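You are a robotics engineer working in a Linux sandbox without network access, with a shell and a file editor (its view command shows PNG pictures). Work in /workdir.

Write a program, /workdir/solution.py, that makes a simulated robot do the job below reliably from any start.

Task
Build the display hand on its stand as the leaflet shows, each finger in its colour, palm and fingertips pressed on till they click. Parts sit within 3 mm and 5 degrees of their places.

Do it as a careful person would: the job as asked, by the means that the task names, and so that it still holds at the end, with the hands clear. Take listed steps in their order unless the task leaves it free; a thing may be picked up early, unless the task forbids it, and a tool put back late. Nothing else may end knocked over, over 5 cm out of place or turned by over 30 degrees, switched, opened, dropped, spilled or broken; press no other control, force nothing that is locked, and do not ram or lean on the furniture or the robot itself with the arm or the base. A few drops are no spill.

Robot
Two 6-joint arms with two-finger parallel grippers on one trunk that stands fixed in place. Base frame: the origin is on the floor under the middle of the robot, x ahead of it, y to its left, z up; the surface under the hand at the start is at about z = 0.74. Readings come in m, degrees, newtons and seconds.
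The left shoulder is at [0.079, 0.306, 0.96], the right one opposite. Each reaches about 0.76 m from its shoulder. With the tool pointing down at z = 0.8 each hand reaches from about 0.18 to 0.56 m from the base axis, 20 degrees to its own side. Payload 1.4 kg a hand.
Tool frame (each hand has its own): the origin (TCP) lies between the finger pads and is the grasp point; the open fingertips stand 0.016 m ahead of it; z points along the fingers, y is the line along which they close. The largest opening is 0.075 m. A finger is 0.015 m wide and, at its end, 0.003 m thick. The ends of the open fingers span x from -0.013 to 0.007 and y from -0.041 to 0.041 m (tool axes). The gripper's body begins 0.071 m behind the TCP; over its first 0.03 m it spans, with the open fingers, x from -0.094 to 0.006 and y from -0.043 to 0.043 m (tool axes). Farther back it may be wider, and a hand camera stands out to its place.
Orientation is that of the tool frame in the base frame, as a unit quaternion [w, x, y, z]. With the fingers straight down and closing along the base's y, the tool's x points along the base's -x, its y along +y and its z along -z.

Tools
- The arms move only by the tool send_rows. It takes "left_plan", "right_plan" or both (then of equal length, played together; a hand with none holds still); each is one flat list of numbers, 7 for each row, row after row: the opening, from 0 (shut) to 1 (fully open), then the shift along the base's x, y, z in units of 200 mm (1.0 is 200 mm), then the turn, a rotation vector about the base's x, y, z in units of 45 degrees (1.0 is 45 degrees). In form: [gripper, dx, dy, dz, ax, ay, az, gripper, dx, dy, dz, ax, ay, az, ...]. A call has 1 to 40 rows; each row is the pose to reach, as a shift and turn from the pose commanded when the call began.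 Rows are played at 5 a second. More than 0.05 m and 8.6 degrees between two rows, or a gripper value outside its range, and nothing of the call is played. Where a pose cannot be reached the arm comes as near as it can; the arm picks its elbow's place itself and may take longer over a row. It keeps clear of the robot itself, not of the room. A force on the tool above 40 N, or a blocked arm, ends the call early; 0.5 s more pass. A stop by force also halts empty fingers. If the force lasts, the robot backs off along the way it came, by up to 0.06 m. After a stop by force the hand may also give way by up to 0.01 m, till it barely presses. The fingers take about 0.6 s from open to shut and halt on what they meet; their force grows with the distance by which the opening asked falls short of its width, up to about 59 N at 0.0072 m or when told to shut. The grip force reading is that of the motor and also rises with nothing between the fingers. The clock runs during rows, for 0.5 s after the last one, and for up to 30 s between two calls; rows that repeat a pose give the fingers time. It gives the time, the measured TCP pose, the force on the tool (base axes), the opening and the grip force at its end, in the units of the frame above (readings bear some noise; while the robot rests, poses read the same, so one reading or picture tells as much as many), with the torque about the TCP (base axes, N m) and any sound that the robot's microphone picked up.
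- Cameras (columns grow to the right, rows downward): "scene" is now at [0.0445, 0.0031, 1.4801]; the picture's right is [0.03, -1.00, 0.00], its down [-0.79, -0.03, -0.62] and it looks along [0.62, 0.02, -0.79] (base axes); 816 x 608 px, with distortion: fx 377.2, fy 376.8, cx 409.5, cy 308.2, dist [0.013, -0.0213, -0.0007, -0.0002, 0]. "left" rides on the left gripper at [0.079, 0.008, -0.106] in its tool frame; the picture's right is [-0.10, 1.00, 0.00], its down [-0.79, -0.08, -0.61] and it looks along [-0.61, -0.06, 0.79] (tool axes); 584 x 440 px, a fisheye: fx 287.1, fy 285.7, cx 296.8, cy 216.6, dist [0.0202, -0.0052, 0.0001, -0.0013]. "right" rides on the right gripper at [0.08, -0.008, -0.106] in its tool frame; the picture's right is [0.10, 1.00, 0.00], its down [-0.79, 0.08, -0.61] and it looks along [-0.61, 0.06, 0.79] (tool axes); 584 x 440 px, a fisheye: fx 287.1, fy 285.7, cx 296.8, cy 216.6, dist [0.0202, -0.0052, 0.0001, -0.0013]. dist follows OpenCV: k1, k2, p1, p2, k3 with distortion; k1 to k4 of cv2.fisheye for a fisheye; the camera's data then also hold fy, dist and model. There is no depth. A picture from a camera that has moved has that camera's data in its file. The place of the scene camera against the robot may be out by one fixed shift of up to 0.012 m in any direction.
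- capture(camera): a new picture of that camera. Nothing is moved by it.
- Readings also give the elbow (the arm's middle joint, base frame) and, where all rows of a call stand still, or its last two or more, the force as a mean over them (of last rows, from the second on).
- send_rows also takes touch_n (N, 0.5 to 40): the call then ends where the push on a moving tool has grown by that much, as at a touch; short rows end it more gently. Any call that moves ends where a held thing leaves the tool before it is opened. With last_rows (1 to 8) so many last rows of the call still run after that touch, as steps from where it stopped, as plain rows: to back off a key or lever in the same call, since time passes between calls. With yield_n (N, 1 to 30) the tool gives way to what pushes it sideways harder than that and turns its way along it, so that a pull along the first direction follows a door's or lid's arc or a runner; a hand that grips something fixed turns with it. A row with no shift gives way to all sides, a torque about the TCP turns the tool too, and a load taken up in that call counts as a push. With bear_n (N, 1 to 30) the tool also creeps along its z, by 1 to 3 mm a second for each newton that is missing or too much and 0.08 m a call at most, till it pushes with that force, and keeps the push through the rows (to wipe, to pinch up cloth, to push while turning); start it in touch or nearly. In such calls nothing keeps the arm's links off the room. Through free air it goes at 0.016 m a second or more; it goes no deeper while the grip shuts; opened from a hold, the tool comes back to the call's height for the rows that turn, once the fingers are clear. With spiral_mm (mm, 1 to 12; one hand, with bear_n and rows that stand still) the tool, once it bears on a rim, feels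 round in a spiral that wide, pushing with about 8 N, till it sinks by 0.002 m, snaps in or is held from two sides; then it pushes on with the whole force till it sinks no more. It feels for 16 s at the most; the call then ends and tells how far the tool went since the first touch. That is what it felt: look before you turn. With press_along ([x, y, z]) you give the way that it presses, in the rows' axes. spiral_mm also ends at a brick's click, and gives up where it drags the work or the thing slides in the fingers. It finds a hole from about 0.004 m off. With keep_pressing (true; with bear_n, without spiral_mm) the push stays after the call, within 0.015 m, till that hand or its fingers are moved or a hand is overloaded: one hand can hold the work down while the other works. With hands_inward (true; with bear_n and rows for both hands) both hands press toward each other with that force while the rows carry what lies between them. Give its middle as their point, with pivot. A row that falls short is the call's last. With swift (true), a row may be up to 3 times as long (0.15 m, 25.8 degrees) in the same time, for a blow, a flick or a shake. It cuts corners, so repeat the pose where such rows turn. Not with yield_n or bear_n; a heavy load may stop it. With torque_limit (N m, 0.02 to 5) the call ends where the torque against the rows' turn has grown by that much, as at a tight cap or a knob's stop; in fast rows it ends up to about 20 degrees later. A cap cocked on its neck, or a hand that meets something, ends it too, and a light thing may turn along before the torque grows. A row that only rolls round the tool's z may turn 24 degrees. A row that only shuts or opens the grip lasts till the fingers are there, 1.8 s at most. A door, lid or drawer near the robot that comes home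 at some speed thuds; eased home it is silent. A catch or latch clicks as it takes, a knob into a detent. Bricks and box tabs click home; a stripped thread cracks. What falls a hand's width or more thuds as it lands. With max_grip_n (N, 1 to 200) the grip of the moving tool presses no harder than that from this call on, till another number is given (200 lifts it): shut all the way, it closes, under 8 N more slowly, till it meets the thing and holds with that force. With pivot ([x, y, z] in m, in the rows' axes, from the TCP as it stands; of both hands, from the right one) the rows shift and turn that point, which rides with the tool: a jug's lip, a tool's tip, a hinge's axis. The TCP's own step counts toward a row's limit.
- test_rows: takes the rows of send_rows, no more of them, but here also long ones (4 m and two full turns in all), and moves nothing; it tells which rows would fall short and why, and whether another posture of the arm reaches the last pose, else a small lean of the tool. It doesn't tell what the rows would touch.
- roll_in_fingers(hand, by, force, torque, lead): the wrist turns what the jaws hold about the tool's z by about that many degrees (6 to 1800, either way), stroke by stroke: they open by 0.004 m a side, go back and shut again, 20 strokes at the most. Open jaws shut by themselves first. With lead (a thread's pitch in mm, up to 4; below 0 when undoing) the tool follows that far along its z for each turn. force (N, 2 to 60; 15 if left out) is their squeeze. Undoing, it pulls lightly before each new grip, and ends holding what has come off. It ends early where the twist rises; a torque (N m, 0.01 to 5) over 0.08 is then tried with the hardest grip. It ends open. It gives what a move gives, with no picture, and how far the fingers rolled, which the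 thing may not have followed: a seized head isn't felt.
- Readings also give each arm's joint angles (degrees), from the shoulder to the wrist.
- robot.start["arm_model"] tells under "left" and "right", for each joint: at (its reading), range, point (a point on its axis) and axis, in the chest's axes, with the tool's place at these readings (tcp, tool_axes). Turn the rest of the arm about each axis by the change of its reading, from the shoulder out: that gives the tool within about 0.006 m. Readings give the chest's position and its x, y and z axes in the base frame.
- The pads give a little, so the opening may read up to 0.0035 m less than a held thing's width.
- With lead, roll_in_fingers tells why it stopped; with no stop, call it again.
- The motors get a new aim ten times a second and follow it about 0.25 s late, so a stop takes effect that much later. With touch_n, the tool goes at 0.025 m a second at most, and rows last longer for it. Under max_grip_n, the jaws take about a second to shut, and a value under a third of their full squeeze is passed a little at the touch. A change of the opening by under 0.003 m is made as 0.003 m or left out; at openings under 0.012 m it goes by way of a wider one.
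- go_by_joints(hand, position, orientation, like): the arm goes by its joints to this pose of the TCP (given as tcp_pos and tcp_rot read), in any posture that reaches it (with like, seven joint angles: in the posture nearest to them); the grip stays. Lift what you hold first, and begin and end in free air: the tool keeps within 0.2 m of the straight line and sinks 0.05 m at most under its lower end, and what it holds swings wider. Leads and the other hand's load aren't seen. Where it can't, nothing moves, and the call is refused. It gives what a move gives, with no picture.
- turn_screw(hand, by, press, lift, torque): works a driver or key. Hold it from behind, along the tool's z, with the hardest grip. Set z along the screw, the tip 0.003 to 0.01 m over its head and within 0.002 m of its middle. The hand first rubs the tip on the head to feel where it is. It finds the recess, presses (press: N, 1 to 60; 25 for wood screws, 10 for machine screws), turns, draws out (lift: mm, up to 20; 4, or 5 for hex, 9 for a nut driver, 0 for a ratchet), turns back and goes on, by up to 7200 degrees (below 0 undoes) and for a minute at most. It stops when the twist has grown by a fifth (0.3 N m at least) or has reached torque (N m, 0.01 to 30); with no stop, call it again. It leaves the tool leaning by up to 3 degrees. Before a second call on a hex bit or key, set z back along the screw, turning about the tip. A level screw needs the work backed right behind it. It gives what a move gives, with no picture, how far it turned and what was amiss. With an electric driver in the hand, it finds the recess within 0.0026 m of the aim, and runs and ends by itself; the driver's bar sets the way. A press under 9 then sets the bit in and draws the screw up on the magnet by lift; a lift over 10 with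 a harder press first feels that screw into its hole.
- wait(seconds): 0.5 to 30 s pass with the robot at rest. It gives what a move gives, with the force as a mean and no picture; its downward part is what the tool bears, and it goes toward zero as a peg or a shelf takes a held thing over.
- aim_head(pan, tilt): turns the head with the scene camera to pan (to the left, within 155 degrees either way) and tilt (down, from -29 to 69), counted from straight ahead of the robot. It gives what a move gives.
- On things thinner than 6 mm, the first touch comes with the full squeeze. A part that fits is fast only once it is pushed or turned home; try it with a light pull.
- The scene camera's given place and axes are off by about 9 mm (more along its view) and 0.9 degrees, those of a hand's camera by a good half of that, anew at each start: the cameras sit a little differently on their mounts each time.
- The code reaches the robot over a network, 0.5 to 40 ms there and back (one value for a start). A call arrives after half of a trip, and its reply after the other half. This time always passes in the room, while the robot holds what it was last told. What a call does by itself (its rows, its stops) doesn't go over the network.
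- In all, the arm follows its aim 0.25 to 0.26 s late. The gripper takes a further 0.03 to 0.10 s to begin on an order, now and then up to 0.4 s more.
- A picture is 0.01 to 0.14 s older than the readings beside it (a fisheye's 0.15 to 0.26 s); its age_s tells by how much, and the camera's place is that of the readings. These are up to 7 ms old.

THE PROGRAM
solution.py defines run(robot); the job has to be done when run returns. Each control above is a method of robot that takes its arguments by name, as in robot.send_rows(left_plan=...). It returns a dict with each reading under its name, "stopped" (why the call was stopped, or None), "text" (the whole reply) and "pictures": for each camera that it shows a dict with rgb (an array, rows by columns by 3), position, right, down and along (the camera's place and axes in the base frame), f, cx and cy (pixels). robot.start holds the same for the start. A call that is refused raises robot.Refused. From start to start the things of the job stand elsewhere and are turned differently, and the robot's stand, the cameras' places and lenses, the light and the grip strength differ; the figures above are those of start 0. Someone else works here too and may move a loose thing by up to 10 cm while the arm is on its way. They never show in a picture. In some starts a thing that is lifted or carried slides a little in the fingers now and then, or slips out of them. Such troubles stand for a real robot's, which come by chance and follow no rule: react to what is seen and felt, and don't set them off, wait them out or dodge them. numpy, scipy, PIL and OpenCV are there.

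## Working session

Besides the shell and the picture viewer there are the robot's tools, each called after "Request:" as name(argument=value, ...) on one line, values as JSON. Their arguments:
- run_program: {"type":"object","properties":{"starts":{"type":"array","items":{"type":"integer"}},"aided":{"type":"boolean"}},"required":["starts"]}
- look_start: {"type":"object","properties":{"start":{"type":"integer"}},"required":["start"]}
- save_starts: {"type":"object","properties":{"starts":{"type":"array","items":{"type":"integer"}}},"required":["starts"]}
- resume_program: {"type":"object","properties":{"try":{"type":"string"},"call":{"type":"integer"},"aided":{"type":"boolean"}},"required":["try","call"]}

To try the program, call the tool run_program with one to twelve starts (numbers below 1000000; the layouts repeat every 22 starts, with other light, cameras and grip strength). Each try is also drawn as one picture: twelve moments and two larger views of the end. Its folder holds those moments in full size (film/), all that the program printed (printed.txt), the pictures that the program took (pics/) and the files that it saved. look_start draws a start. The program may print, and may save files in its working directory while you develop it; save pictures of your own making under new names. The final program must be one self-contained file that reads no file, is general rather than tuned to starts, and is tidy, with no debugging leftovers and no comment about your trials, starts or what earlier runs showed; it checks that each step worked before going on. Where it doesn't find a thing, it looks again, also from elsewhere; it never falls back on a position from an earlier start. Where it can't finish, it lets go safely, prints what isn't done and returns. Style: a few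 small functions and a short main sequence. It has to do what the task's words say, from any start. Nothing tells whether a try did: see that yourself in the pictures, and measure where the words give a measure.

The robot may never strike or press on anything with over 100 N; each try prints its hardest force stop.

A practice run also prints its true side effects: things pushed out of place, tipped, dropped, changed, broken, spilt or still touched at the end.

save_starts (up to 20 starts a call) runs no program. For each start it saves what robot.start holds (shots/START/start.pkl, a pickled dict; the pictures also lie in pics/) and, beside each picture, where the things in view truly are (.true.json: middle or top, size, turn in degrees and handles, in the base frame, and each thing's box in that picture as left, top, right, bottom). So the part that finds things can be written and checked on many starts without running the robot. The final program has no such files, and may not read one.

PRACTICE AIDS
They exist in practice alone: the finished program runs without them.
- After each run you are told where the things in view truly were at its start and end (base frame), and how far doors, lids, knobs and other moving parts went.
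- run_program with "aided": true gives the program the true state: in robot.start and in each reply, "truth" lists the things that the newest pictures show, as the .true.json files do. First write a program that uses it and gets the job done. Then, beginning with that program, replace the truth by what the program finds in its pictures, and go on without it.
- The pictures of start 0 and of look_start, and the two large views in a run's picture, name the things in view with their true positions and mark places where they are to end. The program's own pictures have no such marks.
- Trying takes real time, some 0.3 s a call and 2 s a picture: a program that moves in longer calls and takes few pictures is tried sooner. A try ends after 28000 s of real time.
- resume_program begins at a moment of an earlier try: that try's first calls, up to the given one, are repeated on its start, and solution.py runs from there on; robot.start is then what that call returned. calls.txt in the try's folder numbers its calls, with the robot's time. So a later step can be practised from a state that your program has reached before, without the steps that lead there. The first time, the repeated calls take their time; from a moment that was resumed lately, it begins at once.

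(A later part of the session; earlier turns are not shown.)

```bash
cd /workdir && cat src/a_base.py src/e_job.py
```

```text
"""Builds the display hand on its stand: cuff, wrist ring, palm, long and short segments, fingertips.

One Kalman filter holds the poses of all parts together with the errors of both arms and their
cameras, and is fed with the parts' outlines in every picture. Grips are chosen by inverse
kinematics and a clearance model; a part that can't go straight to its place is set down in between.
"""
import itertools
from contextlib import suppress
from functools import partial
from typing import NamedTuple

import cv2
import numpy as np
from scipy.spatial import ConvexHull, cKDTree
from scipy.spatial.transform import Rotation

MM, DEG = 0.001, np.pi / 180
TABLE = 0.74
UP = np.array([0, 0, 1.0])
SIDE = {"left": 1, "right": -1}


# ---------------------------------------------------------------- geometry

def unit(v):
    return v / np.linalg.norm(v, axis=-1, keepdims=True)


def turn(x=0.0, y=0.0, z=0.0):
    """The rotation matrix of a rotation vector."""
    return cv2.Rodrigues(np.array([x, y, z], float))[0]


def frame(p=(0, 0, 0), R=np.eye(3)):
    T = np.eye(4)
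    T[:3, :3], T[:3, 3] = R, p
    return T


def inverse(T):
    return frame(-T[:3, :3].T @ T[:3, 3], T[:3, :3].T)


def apply(T, points):
    return np.asarray(points) @ T[:3, :3].T + T[:3, 3]


def rotvec(R):
    return Rotation.from_matrix(R[:3, :3]).as_rotvec()


def adjoint(T):
    A = np.zeros((6, 6))
    A[:3, :3] = A[3:, 3:] = T[:3, :3]
    A[:3, 3:] = np.cross(T[:3, 3], T[:3, :3].T).T
    return A


def heading(v):
    return np.arctan2(v[1], v[0])


def wrap(angle, period=2 * np.pi):
    return (angle + period / 2) % period - period / 2


# ---------------------------------------------------------------- arm kinematics

UPPER_ARM, FOREARM, WRIST = 0.264, np.array([-0.06, 0, 0.245]), 0.0739
WRIST_TO_TCP = np.array([0.044, 0, 0.1663])
LOWEST, HIGHEST = np.radians([-140, -88, 14, -88, -88, -118]), np.radians([140, 118, 175, 88, 88, 118])


def shoulder(hand):
    return np.array([0.06, 0.3 * SIDE[hand], 0.96])


def tool_axes(yaw, lean):
    """Fingers down and closing level, leaning toward the direction yaw."""
    return turn(z=yaw) @ turn(y=np.pi - lean)


def forward(hand, q):
    """The tool's frame, and a point and an axis for each joint."""
    R = turn(z=q[0])
    points, across = [shoulder(hand), shoulder(hand) + 0.02 * R[:, 0]], R[:, 1]
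    for angle, link in zip(q[1:4], (UPPER_ARM * UP, FOREARM, WRIST * UP)):
        R = R @ turn(y=angle)
        points.append(points[-1] + R @ link)
    swing, R = R[:, 0], R @ turn(x=q[4]) @ turn(z=q[5])
    return (frame(points[-1] + R @ WRIST_TO_TCP, R), np.array(points + points[-1:]),
            np.array([UP, across, across, across, swing, R[:, 2]]))


def joints_for(hand, T):
    """The joint angles that give a tool frame; None beyond the arm's length."""
    w = apply(T, -WRIST_TO_TCP) - shoulder(hand)
    M = turn(z=-heading(w)) @ T[:3, :3]
    pitch = np.arctan2(M[0, 2], M[2, 2]) % (2 * np.pi)
    r, z = np.hypot(w[0], w[1]) - 0.02 - WRIST * np.sin(pitch), w[2] - WRIST * np.cos(pitch)
    fore = np.linalg.norm(FOREARM)
    cosine = (r * r + z * z - UPPER_ARM ** 2 - fore ** 2) / (2 * UPPER_ARM * fore)
    if abs(cosine) > 1:
        return None
    bend = np.arccos(cosine)
    lift = np.arctan2(r, z) - np.arctan2(fore * np.sin(bend), UPPER_ARM + fore * cosine)
    elbow = bend + np.arctan2(-FOREARM[0], FOREARM[2])
    return np.array([heading(w), lift, elbow, pitch - lift - elbow, -np.arcsin(M[1, 2]), np.arctan2(M[1, 0], M[1, 1])])


def gravity_torque(hand, q):
    T, points, axes = forward(hand, q)
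    masses = np.array([0, 1.47, 0.98, 0.47, 0.40, 0.85])
    centres = np.vstack([(points[:-1] + points[1:]) / 2, apply(T, [-0.03, 0, -0.097])])
    moments = np.cumsum((masses[:, None] * centres)[::-1], 0)[::-1] - np.cumsum(masses[::-1])[::-1, None] * points
    return (np.cross(moments, -9.81 * UP) * axes).sum(1)


# ---------------------------------------------------------------- shapes

class Solid:
    """A convex piece, given by its corners in mm. The outline of a shiny one isn't measured."""

    def __init__(self, corners, shiny=False):
        self.corners, self.shiny = np.asarray(corners, float) * MM, shiny
        self.planes = np.unique(ConvexHull(self.corners).equations.round(6), axis=0)
        self.middle = (self.corners.min(0) + self.corners.max(0)) / 2
        self.reach = np.linalg.norm(self.corners - self.middle, axis=1).max()

    def distances(self, points):
        return points @ self.planes[:, :3].T + self.planes[:, 3]

    def skin(self, step=4 * MM):
        """Points spread over the surface."""
        axes = [np.linspace(a, b, int((b - a) / step) + 2) for a, b in zip(self.corners.min(0), self.corners.max(0))]
        grid = np.stack(np.meshgrid(*axes), -1).reshape(-1, 3)
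        d = self.distances(grid)
        return (grid - self.planes[d.argmax(1), :3] * d.max(1)[:, None])[abs(d.max(1)) < step / 2]

    def entered_at(self, origin, rays):
        """How far along each ray the solid begins; infinite for a miss."""
        rate = rays @ self.planes[:, :3].T + 1e-12
        t = -self.distances(origin) / rate
        near, far = np.where(rate < 0, t, 0).max(1), np.where(rate > 0, t, np.inf).min(1)
        return np.where(near < far, near, np.inf)


def lathe(profile, x=0, sides=32, shiny=False):
    angles = np.arange(sides) * 2 * np.pi / sides
    return Solid([(x + r * np.cos(a), r * np.sin(a), z) for r, z in profile for a in angles], shiny)


def bead(diameter, height, chamfer):
    r = diameter / 2
    return lathe([(r - chamfer, 0), (r, chamfer), (r, height - chamfer), (r - chamfer, height)])


def slab(outline, thickness, shiny=False):
    return Solid([(x, y, z) for x, z in outline for y in (-thickness / 2, thickness / 2)], shiny)


def box(xs, ys, zs, shiny=False):
    return Solid(list(itertools.product(xs, ys, zs)), shiny)


# finger colour: (pin's x on the palm, height of its foot, lengths of its segments), in mm
DIGITS = {"orange": (-62, 35, (34,)), "red": (-36, 69, (31, 18)), "yellow": (-12, 69, (36, 22)),
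          "green": (12, 69, (32, 19)), "purple": (36, 69, (25, 15))}
PIN_RADIUS, PIN_STUB = 3, 11
PLATE, CUFF_HEIGHT, RING_HEIGHT, TENON_TOP = 14, 24, 14, 74
PLATE_CORNERS = [(sx * (75 - i), sy * (50 - j), z) for sx in (1, -1) for sy in (1, -1)
                 for z, i, j in ((0, 2, 2), (2, 2, 0), (2, 0, 2), (12, 2, 0), (12, 0, 2), (PLATE, 2, 2))]
STAND_SHAPE = [Solid(PLATE_CORNERS), lathe([(9, PLATE), (9, 52)], sides=12, shiny=True),
               box((-7.5, 7.5), (-4, 4), (52, TENON_TOP), shiny=True)]
CUFF_SHAPE = [lathe([(26.8, 0), (27.05, 2.4), (27.05, 10.5), (25, 17.8), (22.9, 23.3), (21, CUFF_HEIGHT)])]
RING_SHAPE = [bead(38.05, RING_HEIGHT, 2.9)]
TIP_SHAPE = [lathe([(8.45, 0), (8.87, 0.45), (8.87, 12.3), (8, 16), (6.05, 19), (3.05, 21)])]
PALM_WEIGHT = 1.1
PALM_SHAPE = [slab([(-27.3, 0), (27.3, 0), (46.7, 26.7), (46.7, 69), (-46.7, 69), (-46.7, 26.7)], 24.3),
              slab([(-27.3, 0), (0, 0), (0, 34.9), (-71.7, 34.9), (-71.7, 25.7)], 24.3)]
PALM_SHAPE += [lathe([(PIN_RADIUS, foot), (PIN_RADIUS, foot + sum(lengths) + PIN_STUB)], x, 8, shiny=True)
               for x, foot, lengths in DIGITS.values()]

# One finger's outline as its camera sees it: (x, distance from the pad's face, z) in the tool's axes, in mm.
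FINGER = np.array([(6.5, 23.2, -52.1), (6.1, 21.3, -45.9), (6.1, 13.9, -28), (6.1, 7.6, -13), (5.5, 5.6, 0), (5.9, 2.6, 15.3),
                   (4.6, 0, 16), (-6, 0, 16), (-19.3, 0, 1), (-28.8, 0, -14), (-38.9, 0, -29)])
FINGER_PIECES = [[(x, y, z) for z, back, thick in levels for x in (6, back) for y in (0, thick)]
                 for levels in ([(16, -6, 2.8), (1, -19.3, 5.5), (-13, -28.3, 7.6)], [(-13, -28.3, 7.6), (-45, -55, 21.3)],
                                [(-45, -55, 21.3), (-71, -94, 24)])]
FINGER_SOLIDS = {side: [Solid(np.multiply(piece, (1, side, 1))) for piece in FINGER_PIECES] for side in (1, -1)}
GRIPPER_SOLIDS = [box((-96, 8), (-52, 52), (-112, -55)), box((68, 104), (-24, 24), (-135, -97)),
                  box((0, 80), (-18, 18), (-135, -105)), lathe([(36, -205), (36, -110)], -44, 8)]
LINK_SOLIDS = [lathe([(radius, -50), (radius, length + 50)], sides=8, shiny=True) for radius, length in ((65, 264), (75, 252), (55, 74))]
OPEN = 0.075


# ---------------------------------------------------------------- the job

# Poses for the right hand from which its camera surveys the table: x, y, z, yaw, lean.
VIEWS = [(0.28, -0.32, 0.95, 0, 0), (0.32, -0.12, 0.97, 60, 5), (0.44, -0.2, 0.99, -25, 25), (0.36, -0.34, 0.94, 40, -5)]
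# Where a part is tried, in mm from its pin, till it goes on.
SEARCH = [(0, 0), (0, 0), (0, 2.5), (0, -2.5), (2.5, 0), (-2.5, 0)]
# Rounds of pushes, in newtons, for the parts that have to click.
PUSHES = {"palm": [(9, 22, 28, 33), (28, 33, 36)], "fingertip": [(9, 17), (17, 22, 28), (22, 28, 33), (28, 33, 33)]}
HAND_ROOM = box((-80, 80), (-22, 22), (55, 205))


class Seat(NamedTuple):
    """Where a part ends on its support, and how far above that it meets its pin (all in mm)."""
    part: str
    support: Thing
    x: float
    z: float
    entry: float

    @property
    def clicks(self):
        return self.part in PUSHES

    def places(self, thing):
        tight = self.support.name == "palm"
        spare = 0 if self.clicks else self.entry - (12 if tight else 30)
        return [Place(self.support.pose() @ frame(np.array([self.x, 0, self.z]) * MM, turn(z=yaw)), (self.entry + 20) * MM,
                      spare * MM, (5 if tight else 14) * MM, 22 * self.clicks, 180 if thing.round else 40)
                for yaw in ((0,) if thing.round else (0, np.pi))]

    def occupant(self, things):
        return next((thing for thing in things.values() if thing.parent is self.support and thing.name.startswith(self.part)
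                     and abs(thing.local()[0, 3] / MM - self.x) < 10), None)


def leaflet(things):
    """The leaflet's steps, each a list of seats."""
    stand, palm, wrist = things["stand"], things["palm"], PLATE + CUFF_HEIGHT
    steps = [[Seat(part, stand, 0, z, TENON_TOP - z)]
             for part, z in (("cuff", PLATE), ("wrist ring", wrist), ("palm", wrist + RING_HEIGHT))]
    steps += [[Seat(f"{kind} {colour} segment", palm, x, foot + sum(lengths[:row]), sum(lengths[row:]) + PIN_STUB)
               for colour, (x, foot, lengths) in DIGITS.items() if row < len(lengths)] for row, kind in enumerate(("long", "short"))]
    tips = [Seat("fingertip", palm, x, foot + sum(lengths), PIN_STUB) for x, foot, lengths in DIGITS.values()]
    return steps + [sorted(tips, key=lambda seat: seat.z)]


class Threading:
    """Brings a held part down its pin to target, its final pose on the support."""

    def __init__(self, arm, seat, target):
        self.arm, self.thing, self.seat, self.target, self.entry = arm, arm.load, seat, target, seat.entry * MM

    def offset(self):
        return (inverse(self.seat.support.pose() @ self.target) @ self.thing.pose())[:3, 3]

    def tool_at(self, offset):
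        """The tool's pose with the part upright at an offset from its target."""
        return self.seat.support.pose() @ self.target @ frame(offset) @ inverse(self.thing.local())

    def go_to(self, height):
        self.arm.line(self.tool_at(height * UP))

    def align(self, aside):
        """Corrects the part's place and lean just over the pin by the pictures; true if it showed in them."""
        for _ in range(4):
            self.thing.unsettle(0.3)
            shows = [self.thing in self.arm.world.look(camera) for camera in [self.arm.hand] + ["scene"] * self.seat.clicks]
            leans = self.thing.pose()[2, 2] < np.cos(2.5 * DEG)
            if leans:
                self.go_to(self.entry + 7 * MM)
            mouth = self.tool_at(np.r_[np.multiply(aside, MM), self.entry])
            if self.arm.nudge(self.thing.local()[:3, 3], mouth, 0.9 * MM, dipping=True)[0] < 0.9 * MM and not leans:
                break
        return any(shows)

    def press_home(self):
        """Pushes ever harder till the part clicks, unless it strays or isn't on its pin."""
        start = self.offset()[:2]
        for forces in PUSHES[self.seat.part]:
            for force in forces:
                if self.arm.push(self.tool_at(np.r_[start, self.offset()[2]]), force):
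                    return True
                if np.linalg.norm(self.offset()[:2] - start) > 5 * MM or self.offset()[2] < -4 * MM:
                    return False
            if self.offset()[2] > self.entry - 3.5 * MM:
                return False
            self.arm.regrip()
        return False

    def attempt(self, aside, lowest):
        """True if the part went onto its pin down to lowest and, where it has to, clicked."""
        if self.offset()[2] < self.entry - 2 * MM:
            self.go_to(self.entry + 20 * MM)
        self.go_to(self.entry + 7 * MM)
        if not self.align(aside) and not self.thing.round:
            return False
        mouth = self.thing.local()[:3, 3]
        self.arm.dip(mouth, self.offset()[2] - self.entry + 5 * MM)
        if self.offset()[2] > self.entry - 4 * MM:
            self.arm.wiggle(mouth)
        if self.offset()[2] > self.entry + 3 * MM:
            return False
        if self.seat.entry == PIN_STUB:
            return self.press_home()
        self.go_to(max(lowest, self.entry - 15 * MM))
        if self.offset()[2] > self.entry - 6 * MM:
            return False
        self.go_to(lowest)
        return not self.seat.clicks or self.press_home()


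class Builder:
    """The skills of the job."""

    def __init__(self, robot):
        self.world = World(robot)
        self.things = self.world.things
        self.arms = {hand: Arm(robot, self.world, hand) for hand in SIDE}
        self.area = None

    def use(self, hand):
        """The arm of that hand, with the other one out of its way."""
        for arm in self.arms.values():
            if arm.hand != hand:
                arm.park()
        return self.arms.get(hand)

    def overview(self):
        self.use(None)
        return self.world.look("scene")

    def view(self, hand, x, y, z, yaw, lean):
        arm = self.use(hand)
        for height in (z, z + 0.05):
            q = arm.reach(frame((x, -y * SIDE[hand], height), tool_axes(-yaw * DEG * SIDE[hand], lean * DEG)))
            if q is not None and arm.room(q, self.world.cloud()) > 0.02:
                arm.travel(q)
                return self.world.look(hand)

    def survey(self):
        """Finds the parts, and learns the arms' errors from a few views."""
        self.use(None)
        sight = self.world.sight("scene")
        self.world.fixtures = sight.upright_card()
        sight.study()
        for hand, view in itertools.product(SIDE, VIEWS):
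            self.view(hand, *view)
        self.find([self.things["stand"]])
        self.area = ConvexHull([t.middle()[:2] for t in self.things.values() if t.known]).equations
        for thing in self.things.values():
            thing.may_lie = True

    def find(self, things):
        """Looks with the head and then with the hands till the place of one of these things is known."""
        def found():
            return [thing for thing in things if thing.known and not thing.lost]

        for look in [self.overview] + [partial(self.view, hand, *view) for hand, view in itertools.product(SIDE, VIEWS)] + [self.overview]:
            if not found():
                look()
        if not found():
            raise Stuck(f"the {things[0].name} can't be found")
        return found()

    def stops(self, thing, avoiding=None):
        """Places on a few empty spots among the parts, handy for either arm or for both."""
        grid = np.mgrid[0.2:0.7:0.015, -0.6:0.6:0.015].reshape(2, -1).T
        grid = grid[(grid @ self.area[:, :2].T + self.area[:, 2]).max(1) < 0]
        room = cKDTree(self.world.cloud(thing)[:, :2]).query(grid)[0]
        for other, distance in [(self.things["stand"], 0.1)] + [(avoiding, 0.22)] * bool(avoiding):
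            room = np.minimum(room, np.linalg.norm(grid - other.middle()[:2], axis=1) - distance)
        room -= abs(thing.skin[:, 0]).max()
        far = np.array([np.linalg.norm(grid - shoulder(hand)[:2], axis=1) for hand in SIDE])
        spots, free = [], room > min(0.025, room.max() / 2)
        for unhandy in (abs(far - 0.38).max(0), *abs(far - 0.38), abs(far - 0.38).max(0), *abs(far - 0.3)):
            if free.any():
                spots.append(grid[free][(np.minimum(room, 0.08) - 0.5 * unhandy)[free].argmax()])
                free &= np.linalg.norm(grid - spots[-1], axis=1) > 0.06
        return [Place(frame(np.r_[spot, 0]) @ rest) for spot in spots for rest in thing.stop_poses()]

    def take(self, arm, move):
        """Picks a thing up; false if it isn't where it was thought to be, or the fingers get no hold of it."""
        def shows():
            return thing in self.world.look(arm.hand) or thing in self.world.look("scene")

        def moved():
            change = inverse(way.place.T) @ thing.pose()
            return np.linalg.norm(change[:3, 3]) > 5 * MM or np.linalg.norm(rotvec(change)) > 10 * DEG

        def tool():
            return thing.pose() @ inverse(way.place.T) @ way.tool

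        thing, way = move.thing, move.take
        _, point, width = move.grip.hold.on(thing)
        arm.opening = min(width + way.place.play, OPEN)
        arm.travel(way.hover)
        measured = shows()
        if moved():
            return False
        if measured or len(thing.failures) > 1 and not thing.lost:
            arrived = arm.line(raised(tool(), 1 * MM))
            shows()
            if arrived and not moved() and arm.nudge(GRIP_POINT, tool(), 1.5 * MM)[-1] < 4 * MM:
                arm.pick(thing, point, width)
            if not arm.load:
                arm.grip(width + way.place.play)
            arm.rise(way.place.rise)
        if not arm.load:
            thing.failures.append(move.grip)
        self.world.look(arm.hand)
        return bool(arm.load)

    def set_down(self, arm, way, target):
        thing = arm.load
        arm.travel(way.hover)
        thing.unsettle(1)
        self.world.look(arm.hand)
        arm.line(target @ inverse(thing.local()))
        arm.release(way.place.play)
        thing.lay(frame((thing.middle() - apply(way.place.T, thing.solids[0].middle)) * (1, 1, 0)) @ way.place.T, 3)
        arm.rise(way.place.rise)
        self.world.look(arm.hand)

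    def thread(self, arm, move, seat, target):
        """Puts the held part on its seat; it stays in the hand if it won't go on and comes off again."""
        thing, way, threading = move.thing, move.put, Threading(arm, seat, target)
        try:
            arm.travel(way.hover)
            thing.unsettle(1)
            self.world.look(arm.hand)
            if not any(threading.attempt(aside, way.height) for aside in SEARCH):
                thing.failures.append(move.grip)
                threading.go_to(way.place.rise)
                if threading.offset()[2] > threading.entry:
                    return
                print(f"The {thing.name} sticks on its pin and may not be home.")
        except Slipped:
            if np.linalg.norm(threading.offset()[:2]) > 5 * MM:
                raise
        felt = bool(arm.load)
        arm.release(way.place.play)
        thing.put(seat.support, target, [0.4, 0.4, 2 if felt else 6, 0.5, 0.5, 0 if thing.round else 2])
        arm.rise(way.place.rise - way.height)
        if felt:
            self.world.look(arm.hand)
        elif self.unseen([thing]):
            thing.drop()
        elif thing.local()[2, 3] > target[2, 3] + 3 * MM:
            thing.put(None, thing.pose(), [1, 1, 1, 1, 1, 1])

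    def unseen(self, parts):
        """Looks at fitted parts from before or behind the hand, and gives those that don't show."""
        middle, across = np.mean([part.middle() for part in parts], 0), heading(self.things["stand"].pose()[:3, 1])
        cloud, views = self.world.cloud(), []
        for arm, yaw, lean in itertools.product(self.arms.values(), range(0, 360, 20), (25, 40)):
            tool = frame(middle, tool_axes(across + yaw * DEG, lean * DEG)) @ frame(-0.12 * UP)
            q = arm.reach(tool)
            if q is not None and arm.room(q, cloud) > 0.02:
                views.append((posture_cost(q, tool) + 2 * np.sin(yaw * DEG) ** 2 - lean / 40, arm.hand, q))
        for _, hand, q in sorted(views, key=lambda view: view[0])[:9:4]:
            if parts:
                self.use(hand).travel(q)
                fits = self.world.look(hand)
                parts = [part for part in parts if fits.get(part, 0) < 0.45]
        return parts

    def check(self, seats):
        """True unless a part that was felt to go onto one of these seats doesn't show there but on the table."""
        unseen = self.unseen([seat.occupant(self.things) for seat in seats])
        for part in unseen:
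            part.lost = True
            self.overview()
            part.lost = False
        return all(part.parent for part in unseen)

    def carry(self, move, seat=None):
        """Makes one move, onto a seat or to a stop on the table; a part that doesn't get there is put back."""
        arm, thing = self.use(move.grip.hand), move.thing
        target = move.put.tool @ inverse(move.take.tool) @ move.take.place.T
        on_support = inverse(seat.support.pose()) @ target if seat else None
        try:
            try:
                if self.take(arm, move):
                    self.thread(arm, move, seat, on_support) if seat else self.set_down(arm, move.put, target)
            finally:
                if arm.load:
                    self.set_down(arm, move.take, move.take.place.T)
        except Slipped:
            arm.release(5 * MM)
            thing.drop()
            arm.rise(20 * MM)
            self.world.robot.wait(seconds=3)

    def drag(self, thing, arm, stages):
        """Draws a thing along under the shut fingertips."""
        place = thing.middle()
        self.use(arm.hand).opening = 0
        arm.travel(arm.reach(stages[0], 0))
        self.world.look(arm.hand)
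        shift = frame(thing.middle() - place)
        if not thing.lost and np.linalg.norm(shift[:3, 3]) < 15 * MM:
            arm.line(shift @ stages[1])
            arm.line(shift @ stages[-1], 0.008)
            arm.rise(HOVER)
            thing.lay(frame((stages[-1] - stages[1])[:3, 3] / 2) @ thing.pose(), 25)
            self.world.look(arm.hand)

    def blocker(self, thing, possible):
        """The nearest loose part that keeps something from being possible for a thing, if any does."""
        others = sorted((t for t in self.world.loose() if t.known and t is not thing), key=lambda t: np.linalg.norm(t.middle() - thing.middle()))
        if possible(self.world.cloud(thing, *others)) and not possible(self.world.cloud(thing)):
            return next(other for n, other in enumerate(others) if possible(self.world.cloud(thing, *others[:n + 1])))

    def free(self, thing):
        """Gets at a thing that no grip reaches: clears away a neighbour that is in the way, or drags it. False if it can't."""
        arms = self.arms.values()
        blocker = self.blocker(thing, partial(grips_at, arms, thing, thing.pose()))
        if not blocker and (drag := first_drag(arms, thing, self.world.cloud(thing))):
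            self.drag(thing, *drag)
            return True
        blocker = blocker or self.blocker(thing, partial(first_drag, arms, thing))
        move = blocker and plan(arms, blocker, self.stops(blocker, thing), [], self.world.cloud(blocker), True)
        if move:
            self.carry(move)
        return bool(move)

    def clear_site(self):
        """Fetches the finger parts that the finished hand would make hard to get at."""
        arms, stand = self.arms.values(), self.things["stand"]
        site = np.vstack([self.world.fixtures, apply(stand.pose(), np.vstack([stand.skin, HAND_ROOM.skin(8 * MM)]))])
        for thing in [t for t in self.world.loose() if t.known and t.radius < 15 * MM and t.round]:
            for _ in range(5):
                if any(way.cost < 1.2 for way in ways(arms, thing, holds(thing), Place(thing.pose()), site).values()):
                    break
                move = plan(arms, thing, self.stops(thing), [], self.world.cloud(thing), True)
                if move:
                    self.carry(move)
                elif not self.free(thing):
                    break
                self.find([thing])

    def parts_for(self, seat):
        return self.find([thing for thing in self.world.loose() if thing.name.startswith(seat.part)])

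    def advance(self, seats):
        """Makes one move toward filling one of the seats."""
        if any(thing.lost for thing in self.things.values()):
            self.overview()
        self.find([self.things["stand"]])
        for askew, seat in itertools.product((False, True), seats):
            parts = self.parts_for(seat)
            goals = seat.places(parts[0])
            for detours in (False, True):
                moves = [plan(self.arms.values(), thing, goals, self.stops(thing) * detours, self.world.cloud(thing), askew) for thing in parts]
                move = min(filter(None, moves), key=lambda m: m.cost, default=None)
                if move and (detours or move.cost < REGRIP_COST):
                    return self.carry(move, seat if any(move.put.place is goal for goal in goals) else None)
        if not any(self.free(thing) for seat in seats for thing in self.parts_for(seat)):
            raise Stuck(f"the {seats[0].part} can't be reached")

    def empty(self, seats):
        return [seat for seat in seats if not seat.occupant(self.things)]

    def do_step(self, seats):
        """Fills the seats of one step and checks them."""
        for _ in range(10 + 4 * len(seats)):
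            if self.empty(seats):
                self.advance(self.empty(seats))
            elif self.check(seats):
                return
        raise Stuck("a part doesn't go on")


def run(robot):
    builder = Builder(robot)
    steps = leaflet(builder.things)
    try:
        builder.survey()
        builder.clear_site()
        for seats in steps:
            builder.do_step(seats)
    except (Stuck, robot.Refused) as trouble:
        print(f"Stopped: {trouble}. Not fitted: {', '.join(seat.part for seat in builder.empty(sum(steps, [])))}.")
    with suppress(Stuck, robot.Refused):
        builder.use(None)
```

```bash
cd /workdir && cat src/c_move.py src/d_plan.py
```

```text
# ---------------------------------------------------------------- clearance

def stacked_planes(solids):
    most = max(len(solid.planes) for solid in solids)
    return np.array([np.resize(solid.planes, (most, 4)) for solid in solids], np.float32)


TOOL_PLANES = stacked_planes(FINGER_SOLIDS[1] + GRIPPER_SOLIDS)
BODY_CORNERS = np.vstack([solid.corners for solid in GRIPPER_SOLIDS])
FINGER_CORNERS = np.vstack([solid.corners for solid in FINGER_SOLIDS[1] + FINGER_SOLIDS[-1]])
HAND_CAMERA = MM * np.array([79, 0, -106])
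TOOL_OUTLINE = np.vstack([HAND_CAMERA, MM * np.array([(-44, 0, -166)] + [(x, side * y, z) for side in (1, -1) for x, y, z in
                                                                         ((-90, 40, -85), (0, 40, -85), (0, 20, 5))])])
BEAM_MIDDLE, BEAM_HALF = np.array([0, 0, 0.843]), np.array([0.187, 0.47, 0.04])


def clearance(T, width, cloud, margin=0.0):
    """How near a tool at T comes to a cloud of points, up to 30 mm; all but the fingers count margin nearer."""
    local = (cloud - T[:3, 3]) @ T[:3, :3]
    local[:, 1] = abs(local[:, 1])
    local = local[(local[:, 1] < 0.09) & (abs(local[:, 0]) < 0.13) & (local[:, 2] < 0.046)].astype(np.float32)
    if not len(local):
        return 0.03
    planes, fingers = TOOL_PLANES.copy(), len(FINGER_PIECES)
    planes[:fingers, :, 3] -= planes[:fingers, :, 1] * width / 2
    planes[fingers:, :, 3] -= margin
    return min((planes[..., :3] @ local.T + planes[..., 3:]).max(1).min(), 0.03)


def height_over_table(T, margin=0.0):
    return min((FINGER_CORNERS @ T[2, :3]).min(), (BODY_CORNERS @ T[2, :3]).min() - margin) + T[2, 3] - TABLE


def link_clearance(points, axes, cloud):
    """How near the forearm, the wrist and the motor that stands out from it come to the table or a cloud of points."""
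    middles = np.vstack([np.linspace(points[2], points[3], 5)[2:], points[4], points[4] - 0.068 * axes[4]])
    lowest = middles[:, 2].min()
    high = cloud[cloud[:, 2] > lowest - 0.08]
    return np.linalg.norm(high[:, None] - middles, axis=2).min(initial=min(0.08, lowest - TABLE)) - 0.05


def body_clearance(hand, q):
    """How near an arm comes to the room that the robot keeps round its beam, its post and the upper arm."""
    T, joints, _ = forward(hand, q)
    points = np.vstack([np.linspace(joints[2], joints[3], 3), apply(T, TOOL_OUTLINE)])
    outside = abs(points - BEAM_MIDDLE) - BEAM_HALF
    beam = np.linalg.norm(outside.clip(0), axis=1) + outside.max(1).clip(None, 0)
    upper_arm = np.linalg.norm(points[3:, None] - np.linspace(joints[1], joints[2], 9), axis=2)
    return min(beam[:3].min() - 0.04, beam[3:].min(), np.linalg.norm(points[:, :2], axis=1).min() - 0.1, upper_arm.min() - 0.07)


def raised(T, height):
    return frame(height * UP) @ T


# ---------------------------------------------------------------- moving

GRIP_POINT = np.array([0, 0, 12 * MM])
LAG = np.radians([0.17, 0.39, 0.35, 0.26, 0.27, 0.27])
COMPLIANCE = ArmModel.FLEX + 1 / np.array([80, 80, 80, 11, 11, 11])


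def pushing(hand, q, force, point=GRIP_POINT):
    """The joint aims with which an arm held at q exerts a force at a point of its tool."""
    T, points, axes = forward(hand, q)
    return q + COMPLIANCE * (np.cross(axes, apply(T, point) - points) @ force)


class Stuck(Exception):
    """The job can't go on."""


class Slipped(Exception):
    """A held thing has left the fingers."""


class Arm:
    """Moves one arm through joint angles, allowing for its joints' friction and give."""

    def __init__(self, robot, world, hand):
        self.robot, self.world, self.hand, self.model = robot, world, hand, world.arms[hand]
        self.aim, self.opening, self.load, self.span, self.clicked = self.model.q, OPEN, None, 0, False
        self.parking, self.aim_doubt = np.radians([75 * SIDE[hand], -5, 100, 65, 0, 0]), 0.3

    def read(self, name):
        return self.world.reading[f"{self.hand}_{name}"]

    def pose(self):
        return self.model.pose()

    def reach(self, T, spare=3 * DEG):
        """The posture for a true tool pose, flex aside; None if it lies too near the arm's limits."""
        q = self.model.readings_for(T, exact=False)
        return q if q is not None and (q > LOWEST + spare).all() and (q < HIGHEST - spare).all() and q[2] > 25 * DEG else None

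    def bearing(self, q):
        """How far the joints' aims have to lie beyond q to bear the load."""
        return pushing(self.hand, q, self.load.weight * UP) - q if self.load else np.zeros(6)

    def send(self, path, rest=1, step=0.03):
        """Plays a path of joint aims as rows; true if nothing stood in the way."""
        aims = [self.aim]
        for q in path:
            aims += list(np.linspace(aims[-1], q, self.steps(aims[-1], q, step) + 1)[1:])
        aims += aims[-1:] * rest * (6 if aims[-1][2] < 55 * DEG else 1)  # a stretched arm is slow to settle
        for first in range(0, len(aims) - 1, 24):
            start, *poses = (forward(self.hand, q)[0] for q in aims[first:first + 25])
            rows = [(self.opening / OPEN, *(T - start)[:3, 3] / 0.2, *rotvec(T @ inverse(start)) / (45 * DEG)) for T in poses]
            reply = self.robot.send_rows(**{self.hand + "_plan": np.ravel(rows).tolist()})
            self.world.take(reply)
            self.clicked |= "snap" in reply["text"] or "click" in reply["text"]
            halted = reply["stopped"] or "short" in reply["text"] or "out of reach" in reply["text"]
            self.aim = aims[first + len(rows)]
            if halted:  # the robot now aims at where it stood under load, before it sprang back
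                gap = max((aim - self.model.q for aim in aims[first + 1:first + 25]), key=np.linalg.norm)
                self.aim, self.aim_doubt = self.model.q + 0.09 * gap * ("blocked" in reply["text"]), 0.8
            if self.load and self.read("width") < self.span / 2:
                self.load = None
                raise Slipped
            if halted or "leant" in reply["text"]:
                return False
        return True

    def follow(self, path, step, free=False):
        """Goes along joint readings and ends at rest on the last; in free air, that shows where the robot truly aims."""
        lead, aims = self.aim - self.model.q, []
        for before, q in zip([self.model.q] + path, path):
            lead = np.where(abs(q - before) > 0.05 * DEG, self.bearing(q) + LAG * np.sign(q - before), lead)
            aims.append(q + lead)
        if not self.send(aims, 1, step):
            return False
        self.model.came_from(before)
        if free:
            seen = self.model.q + lead
            far = np.linalg.norm((forward(self.hand, seen)[0] - forward(self.hand, self.aim)[0])[:3, 3]) > 10 * MM
            share = max(self.aim_doubt, 0.7 * far, 0.12)
            self.aim, self.aim_doubt = self.aim + share * (seen - self.aim), share / (1 + share)
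        return True

    def steps(self, a, b, step):
        poses = [forward(self.hand, q)[0] for q in np.linspace(a, b, 5)]
        shares = [max(np.linalg.norm((B - A)[:3, 3]) / step, np.linalg.norm(rotvec(B @ inverse(A))) / (7 * DEG))
                  for A, B in zip(poses, poses[1:])]
        return max(1, int(np.ceil(4 * max(shares))))

    def line(self, T, step=0.015):
        """Goes straight to a true tool pose, slowing toward the end; true if it gets there."""
        start = self.pose()
        shift, spin = (T - start)[:3, 3], rotvec(T @ inverse(start))
        shares = np.sin(np.linspace(0, np.pi / 2, int(np.linalg.norm(shift) / step) + 2)[1:])
        path = [self.model.readings_for(frame(start[:3, 3] + s * shift, turn(*s * spin) @ start[:3, :3])) for s in shares]
        path = [np.clip(q, LOWEST, HIGHEST) for q in itertools.takewhile(lambda q: q is not None, path)]
        return bool(path) and self.follow(path, 1.5 * step) and np.linalg.norm((T - self.pose())[:3, 3]) < 15 * MM

    def levers(self, point):
        """How a point of the tool moves and turns with each joint."""
        T, points, axes = forward(self.hand, self.model.q + self.model.slack(self.model.torque, self.model.sides))
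        R = self.model.footing()[:3, :3]
        return np.cross(axes, apply(T, point) - points) @ R.T, axes @ R.T

    def shift(self, change):
        """Turns some joints a little while friction holds the others."""
        q, sign = self.model.q + self.bearing(self.model.q), np.sign(change)
        gap = self.aim - q
        return self.send([q + np.where(sign, change + sign * np.maximum(LAG, sign * gap), 0.6 * gap)])

    def nudge(self, point, T, within, dipping=False):
        """Brings a point of the tool to where it lies at pose T, by the fewest and finest joints; gives its distance at each try.

        With dipping it only has to be where the shoulder alone would lower it to there.
        """
        distances, coarseness = [], np.full(6, 0.13 * DEG)
        while True:
            levers, axes = self.levers(point)
            flatten = np.eye(3) - np.outer(levers[1], UP) / levers[1, 2] * dipping
            miss = np.r_[flatten @ apply(T - self.pose(), point), 0, 0.02 * rotvec(T @ inverse(self.pose()))]
            distances.append(np.linalg.norm(miss[:3]))
            if distances[-1] < within or len(distances) > 5:
                return distances
            effects, offers = np.vstack([flatten @ levers.T, 0.2 * levers[:, 2], 0.02 * axes.T]), []
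            for joints in (list(c) for n in (1, 2, 3) for c in itertools.combinations(range(6), n)):
                A, change = np.vstack([effects[:, joints], 0.01 * np.eye(len(joints))]), np.zeros(6)
                change[joints], residual = np.linalg.lstsq(A, np.pad(miss, (0, len(joints))), rcond=None)[:2]
                offers.append((residual.sum() + np.square(A * coarseness[joints]).sum(), change))
            q, change = self.model.q, min(offers, key=lambda offer: offer[0])[1]
            if not self.shift(change):
                return distances + [np.inf]
            coarseness = np.maximum(coarseness, abs(self.model.q - q - change) * (change != 0))

    def dip(self, point, depth):
        """Lowers a point of the tool by the shoulder alone, which hardly lets it stray."""
        return self.shift(-depth / self.levers(point)[0][1, 2] * (np.arange(6) == 1))

    def wiggle(self, point):
        """Leans lightly on a point of the load and urges it to all sides in turn, so that a chamfer can draw it in."""
        forces = [(1.2 * np.cos(a), 1.2 * np.sin(a), -2.5) for a in np.arange(0, 720, 60) * DEG]
        self.send([pushing(self.hand, self.model.q, force, point) for force in [-2.5 * UP] * 2 + forces + [-2.5 * UP, -2 * UP]])

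    def push(self, T, force):
        """Gives one short push straight down from a true tool pose; true if a click was heard."""
        self.clicked, q = False, self.model.readings_for(T)
        self.send([pushing(self.hand, q, -f * UP) for f in (0.9 * force, force, 0.97 * force, 1.5)], 0, 0.025)
        return self.clicked

    def regrip(self):
        """Lets go for a moment, which takes the strain off a part that is wedged on its pin."""
        self.send([self.model.q])
        T = self.pose()
        self.grip(self.span + 5 * MM)
        self.nudge(GRIP_POINT, T, 2.5 * MM)
        self.grip(0)

    def grip(self, opening):
        self.opening = float(np.clip(opening, 0, OPEN))
        self.send([self.aim])

    def pick(self, thing, point, width):
        """Shuts the fingers on a point of a thing, which is the load from then on if the width is right."""
        self.grip(0)
        self.span = self.read("width")
        thing.lost = not 0.6 * width < self.span < width + 4 * MM
        if not thing.lost:
            held = inverse(self.pose()) @ thing.pose()
            spot, axis = apply(held, point), held[:3, 2]
            squaring = turn(*np.cross(axis, axis * (1, 0, 1)) * (abs(axis[1]) < 0.3))
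            thing.put(self.model, frame(spot * (1, 0, 1), squaring) @ frame(-spot) @ held, [1, 0.3, 1, 1, 2, 1], spot * (1, 0, 1))
            self.load = thing

    def release(self, play):
        self.load = None
        self.grip(self.span + play)

    def rise(self, height):
        self.line(raised(self.pose(), height))

    def room(self, q, cloud):
        """The clearance of the arm and its load at some joint readings."""
        T, points, axes = forward(self.hand, q + self.model.slack(gravity_torque(self.hand, q), 0))
        T, points = self.model.footing() @ T, apply(self.model.footing(), points)
        room = min(clearance(T, max(self.opening, self.read("width")), cloud), height_over_table(T),
                   link_clearance(points, axes, cloud), body_clearance(self.hand, q))
        if self.load:
            held = T @ self.load.local()
            near = apply(inverse(held), cloud)
            near = near[np.linalg.norm(near, axis=1) < self.load.height + 0.1]
            room = min([room, apply(held, self.load.skin)[:, 2].min() - TABLE]
                       + [solid.distances(near).max(1).min(initial=1) for solid in self.load.solids[:2]])
        return room

    def route(self, goal):
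        """The shortest of some ways to a posture that lead clear over everything."""
        start, cloud = self.model.q, self.world.cloud(self.load)
        lifts = np.radians([(0, -a, b, -c, 0, 0) for a, b, c in
                            ((0, 0, 0), (10, 0, 0), (20, 0, 0), (20, 20, 0), (20, 0, 20), (35, 10, 0), (35, 35, 0), (50, 30, 10))])
        wanted = min(0.02, self.room(start, cloud) - 1 * MM, self.room(goal, cloud) - 1 * MM)
        best = -np.inf, None
        for out, back in sorted(itertools.product(lifts, lifts), key=lambda pair: abs(np.array(pair)).sum()):
            path = [start] + [np.clip(q, LOWEST + 2 * DEG, HIGHEST - 2 * DEG) for q in (start + out, goal + back)] + [goal]
            room = np.inf
            for q in (q for a, b in zip(path, path[1:]) for q in np.linspace(a, b, int(abs(b - a).max() / (2 * DEG)) + 1)[1:]):
                room = min(room, self.room(q, cloud))
                if room <= best[0]:
                    break
            best = max(best, (room, path), key=lambda way: way[0])
            if room >= wanted:
                break
        return [q for a, q in zip(best[1], best[1][1:]) if abs(q - a).max() > 1e-6] or [goal]

    def travel(self, goal):
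        """Goes through free air to a posture as reach gives it."""
        goal = goal + self.model.slack(0, 0) - self.model.slack(gravity_torque(self.hand, goal), 0)
        for _ in range(3):
            if self.follow(self.route(goal), 0.03 if self.load else 0.045, free=True) or abs(self.model.q - goal).max() < 8 * DEG:
                return
        raise Stuck(f"the {self.hand} arm's way is blocked")

    def park(self):
        if abs(self.model.q - self.parking).max() > 3 * DEG:
            self.travel(self.parking)


# ---------------------------------------------------------------- planning

HOVER, DRAG, DRAG_HOVER = 45 * MM, 70 * MM, 25 * MM
SPINS = {spin: frame(R=turn(z=spin * DEG)) for spin in range(0, 360, 15)}
REGRIP_COST = 2.5


class Hold(NamedTuple):
    """A way to hold a thing: across an upright line at x (mm), the fingers leaning from it and, if it lies, askew."""
    x: float
    lean: int
    skew: int = 0

    def on(self, thing):
        """The tool's axes, the point between the pads and the width there, all in the thing's frame."""
        axes = turn(x=self.skew * DEG) @ tool_axes(0, self.lean * DEG)
        if not thing.round:
            top = next(foot + sum(lengths) + PIN_STUB for x, foot, lengths in DIGITS.values() if x == self.x)
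            return axes, np.array([self.x, 0, top - 10]) * MM, 2 * PIN_RADIUS * MM
        height = 10 * MM if thing.colour in ("blue", "teal") else max(10 * MM, thing.height - 8 * MM)
        corners = thing.solids[0].corners
        across = corners @ axes[:, 1]
        if not self.skew:
            return axes, height * UP, np.ptp(across)
        contacts = np.array([corners[side * across > (side * across).max() - 0.3 * MM].mean(0) for side in (1, -1)])
        return axes, contacts.mean(0) + axes[:, 2] * np.ptp(contacts @ axes[:, 2]) / 2, np.ptp(across)


class Grip(NamedTuple):
    """A hold by one hand; a thing that isn't round is also held at a certain spin about the gripped line."""
    hand: str
    hold: Hold
    spin: int

    def likeness(self, other):
        alike = self.hand == other.hand and self.hold.skew == other.hold.skew
        return alike * max(1.5 - abs(self.hold.lean - other.hold.lean) / 30, 0)


class Place(NamedTuple):
    """A pose of a thing, reached straight down from rise above it; it may be let go up to spare too high.

    The fingers open by play there, may have to push down by push newtons, and lean by lean degrees at most.
    """
    T: np.ndarray
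    rise: float = HOVER
    spare: float = 0
    play: float = 14 * MM
    push: float = 0
    lean: int = 180


class Way(NamedTuple):
    """How a grip works out at a place: the tool's pose there, the joints above it and the height at which to let go."""
    cost: float
    place: Place
    tool: np.ndarray
    hover: np.ndarray
    height: float


class Move(NamedTuple):
    """The first leg of a thing's route, with the cost of the whole route."""
    cost: float
    thing: Thing
    grip: Grip
    take: Way
    put: Way


def holds(thing, askew=False):
    if not thing.round:
        return [Hold(x, lean) for x, _, _ in DIGITS.values() if abs(x) < 20 for lean in range(-90, 91, 10)]
    square = [Hold(0, lean) for lean in range(-90, 141 if thing.lies() else 91, 10)]
    skews = [skew for skew in range(0, 360, 30 if askew else 90) if skew % 180 and thing.lies()]
    return square + [Hold(0, lean, skew) for skew in skews for lean in range(90, 141, 10 if askew else 25)]


def posture_cost(q, tool):
    """Grows near the joints' ends and with a slanting tool."""
    margin = np.minimum(q - LOWEST, HIGHEST - q) / DEG
    cramped = np.square(np.clip(1 - margin / (15, 15, 40, 15, 20, 20), 0, 1)).sum()
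    return cramped + 0.25 * (np.arccos(-tool[2, 2].clip(-1, 1)) ** 2 + 0.5 * q[4] ** 2 + 0.25 * q[5] ** 2)


def shaft(tool, width, place, cloud, skin):
    """The least height over a place that the tool gets down to in the clear, and its clearance on the way.

    Open, it has to pass the thing's own skin as well as the cloud; shut, nothing else may lie between the fingers.
    """
    lowest, room = None, 1
    for height in np.linspace(place.rise, 0, int(place.rise / (8 * MM)) + 2):
        T = raised(tool, height)
        here = min(clearance(T, width + place.play, np.vstack([cloud, skin]), 3 * MM), clearance(T, width, cloud),
                   height_over_table(T, 2 * MM))
        if here < (3 if lowest is not None and lowest <= place.spare else 1) * MM and here < place.play / 2 - 0.6 * MM:
            break
        lowest, room = height, min(room, here)
    return lowest, room


def hidden(tool, cloud):
    """Whether points of a cloud lie in the hand camera's line of sight to the fingertips."""
    near = (cloud - apply(tool, GRIP_POINT)) @ tool[:3, :3]
    sight = unit(HAND_CAMERA - GRIP_POINT)
    return ((near @ sight > 10 * MM) & (np.linalg.norm(np.cross(near, sight), axis=1) < 5 * MM)).any()


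def edge_on(thing, spin):
    """The cost of a spin at which the hand camera sees little of the palm's face."""
    return 0 if thing.round else 0.3 * np.cos(spin * DEG) ** 8


def tool_poses(thing, hold, place, tipped):
    """By spin, the tool's poses with level jaws. If tipped, a thing that is held far aslant stands on its rim."""
    axes, point, _ = hold.on(thing)
    tilt = np.sign(hold.lean) * np.clip(abs(hold.lean) - (45 if hold.lean > 0 else 30), 0, 20) * DEG * tipped
    line = frame((hold.x * MM, 0, 0))
    held = inverse(line) @ frame(thing.radius * abs(np.sin(tilt)) * UP, turn(y=tilt)) @ frame(point, axes) @ frame(-GRIP_POINT)
    tools = {spin: place.T @ line @ S @ held for spin, S in SPINS.items() if not (hold.skew and spin)}
    return {spin: T for spin, T in tools.items() if abs(T[2, 1]) < 0.1 and height_over_table(raised(T, place.spare)) > 0}, abs(tilt)


def ways(arms, thing, choices, place, cloud, tipped=False):
    """The best way for each grip that serves at a place."""
    cloud = cloud[np.linalg.norm((cloud - place.T[:3, 3])[:, :2], axis=1) < 0.25]
    skin, found = apply(place.T, thing.skin), {}
    for hold in (hold for hold in choices if abs(hold.lean) <= place.lean):
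        tools, tilt = tool_poses(thing, hold, place, tipped)
        for arm in arms:
            reached = [(spin, tool, arm.reach(tool), arm.reach(raised(tool, place.rise))) for spin, tool in tools.items()]
            reached = [(max(posture_cost(q, tool) for q in (low, high)) + edge_on(thing, spin), spin, tool, low, high)
                       for spin, tool, low, high in reached if low is not None and high is not None]
            for cost, spin, tool, low, high in sorted(reached, key=lambda r: r[0]):
                grip = Grip(arm.hand, hold, None if thing.round else spin)
                if grip in found and found[grip].cost <= cost:
                    break
                body = min(body_clearance(arm.hand, q) for q in (high, low, pushing(arm.hand, low, -place.push * UP)))
                if body < 5 * MM:
                    continue
                height, room = shaft(tool, hold.on(thing)[2], place, cloud, skin)
                if height is not None and height <= place.spare and link_clearance(*forward(arm.hand, low)[1:], np.vstack([cloud, skin])) > 0:
                    cost += np.clip(1 - room / (0.4 * place.play + 1 * MM), 0, 1) + (max(0.035 - body, 0) / 0.018) ** 2
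                    cost += 8 * height + tilt + 0.3 * bool(hold.skew) + hidden(raised(tool, place.rise - 13 * MM), cloud)
                    if grip not in found or cost < found[grip].cost:
                        found[grip] = Way(cost, place, tool, high, height)
    return found


def cheapest(offers):
    """Keeps the cheapest way for each grip."""
    return dict(sorted(offers, key=lambda offer: -offer[1].cost))


def plan(arms, thing, goals, stops, cloud, askew=False):
    """The first move of the cheapest route of a thing to one of its goals, by way of stops if need be; or None."""
    def best():
        moves = [Move(take[g].cost + put[g].cost + sum(map(g.likeness, thing.failures)), thing, g, take[g], put[g])
                 for g in take if g in put]
        return min(moves, key=lambda move: move.cost, default=None)

    take = ways(arms, thing, holds(thing, askew), Place(thing.pose()), cloud)
    choices = list(dict.fromkeys(holds(thing) + [grip.hold for grip in take]))
    put = cheapest(offer for goal in goals for offer in ways(arms, thing, choices, goal, cloud).items()) if take else {}
    if put and stops and not (best() and best().cost < REGRIP_COST):
        leave = [ways(arms, thing, choices, stop, cloud) for stop in stops]
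        arrive = [ways(arms, thing, choices, stop, cloud, True) if thing.round and stop.T[2, 2] > 0.5 else w for stop, w in zip(stops, leave)]
        for _ in range(3):
            onward = [min((w[g].cost + put[g].cost for g in w if g in put), default=None) for w in leave]
            put = cheapest(list(put.items()) + [(grip, way._replace(cost=way.cost + REGRIP_COST + rest))
                                                for w, rest in zip(arrive, onward) if rest is not None for grip, way in w.items()])
    return best()


def grips_at(arms, thing, T, cloud):
    return ways(arms, thing, holds(thing, askew=True), Place(T), cloud)


def drags(arms, thing, cloud):
    """The ways to draw a thing along with shut fingertips: first to where it can be gripped, then toward the table's middle."""
    top = np.r_[thing.middle()[:2], apply(thing.pose(), thing.skin)[:, 2].max() - 7 * MM]
    inward = heading((0.4, 0.5 * top[1]) - top[:2])
    pulls = [turn(z=inward + aside * DEG)[:, 0] for aside in (0, 20, -20, 40, -40, 65, -65, 90, -90)]
    useful = [pull for pull in pulls if grips_at(arms, thing, frame(0.7 * DRAG * pull) @ thing.pose(), cloud)]
    for some, beyond, hooking in itertools.product((useful, pulls[:5]), (1.2, 0.6, 0, -0.3, -0.6), (True, False)):
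        for pull, lean, roll, arm in itertools.product(some, range(34, 65, 5), (0, 90, -90), arms):
            axes = tool_axes(heading(-pull if hooking else top - shoulder(arm.hand)), lean * DEG) @ turn(z=roll * DEG)
            tool = frame(top - beyond * thing.radius * pull, axes) @ frame(-16 * MM * UP)
            stages = [raised(tool, DRAG_HOVER)] + [frame(share * DRAG * pull) @ tool for share in np.linspace(0, 1, 5)]
            postures = (arm.reach(T, 0) for T in stages)
            if height_over_table(tool, 2 * MM) > 0 and all(q is not None and body_clearance(arm.hand, q) > 8 * MM for q in postures):
                yield arm, stages


def first_drag(arms, thing, cloud):
    clear = (drag for drag in drags(arms, thing, cloud) if all(clearance(T, 2 * thing.radius, cloud, 3 * MM) > 3 * MM for T in drag[1]))
    return next(clear, None)
```

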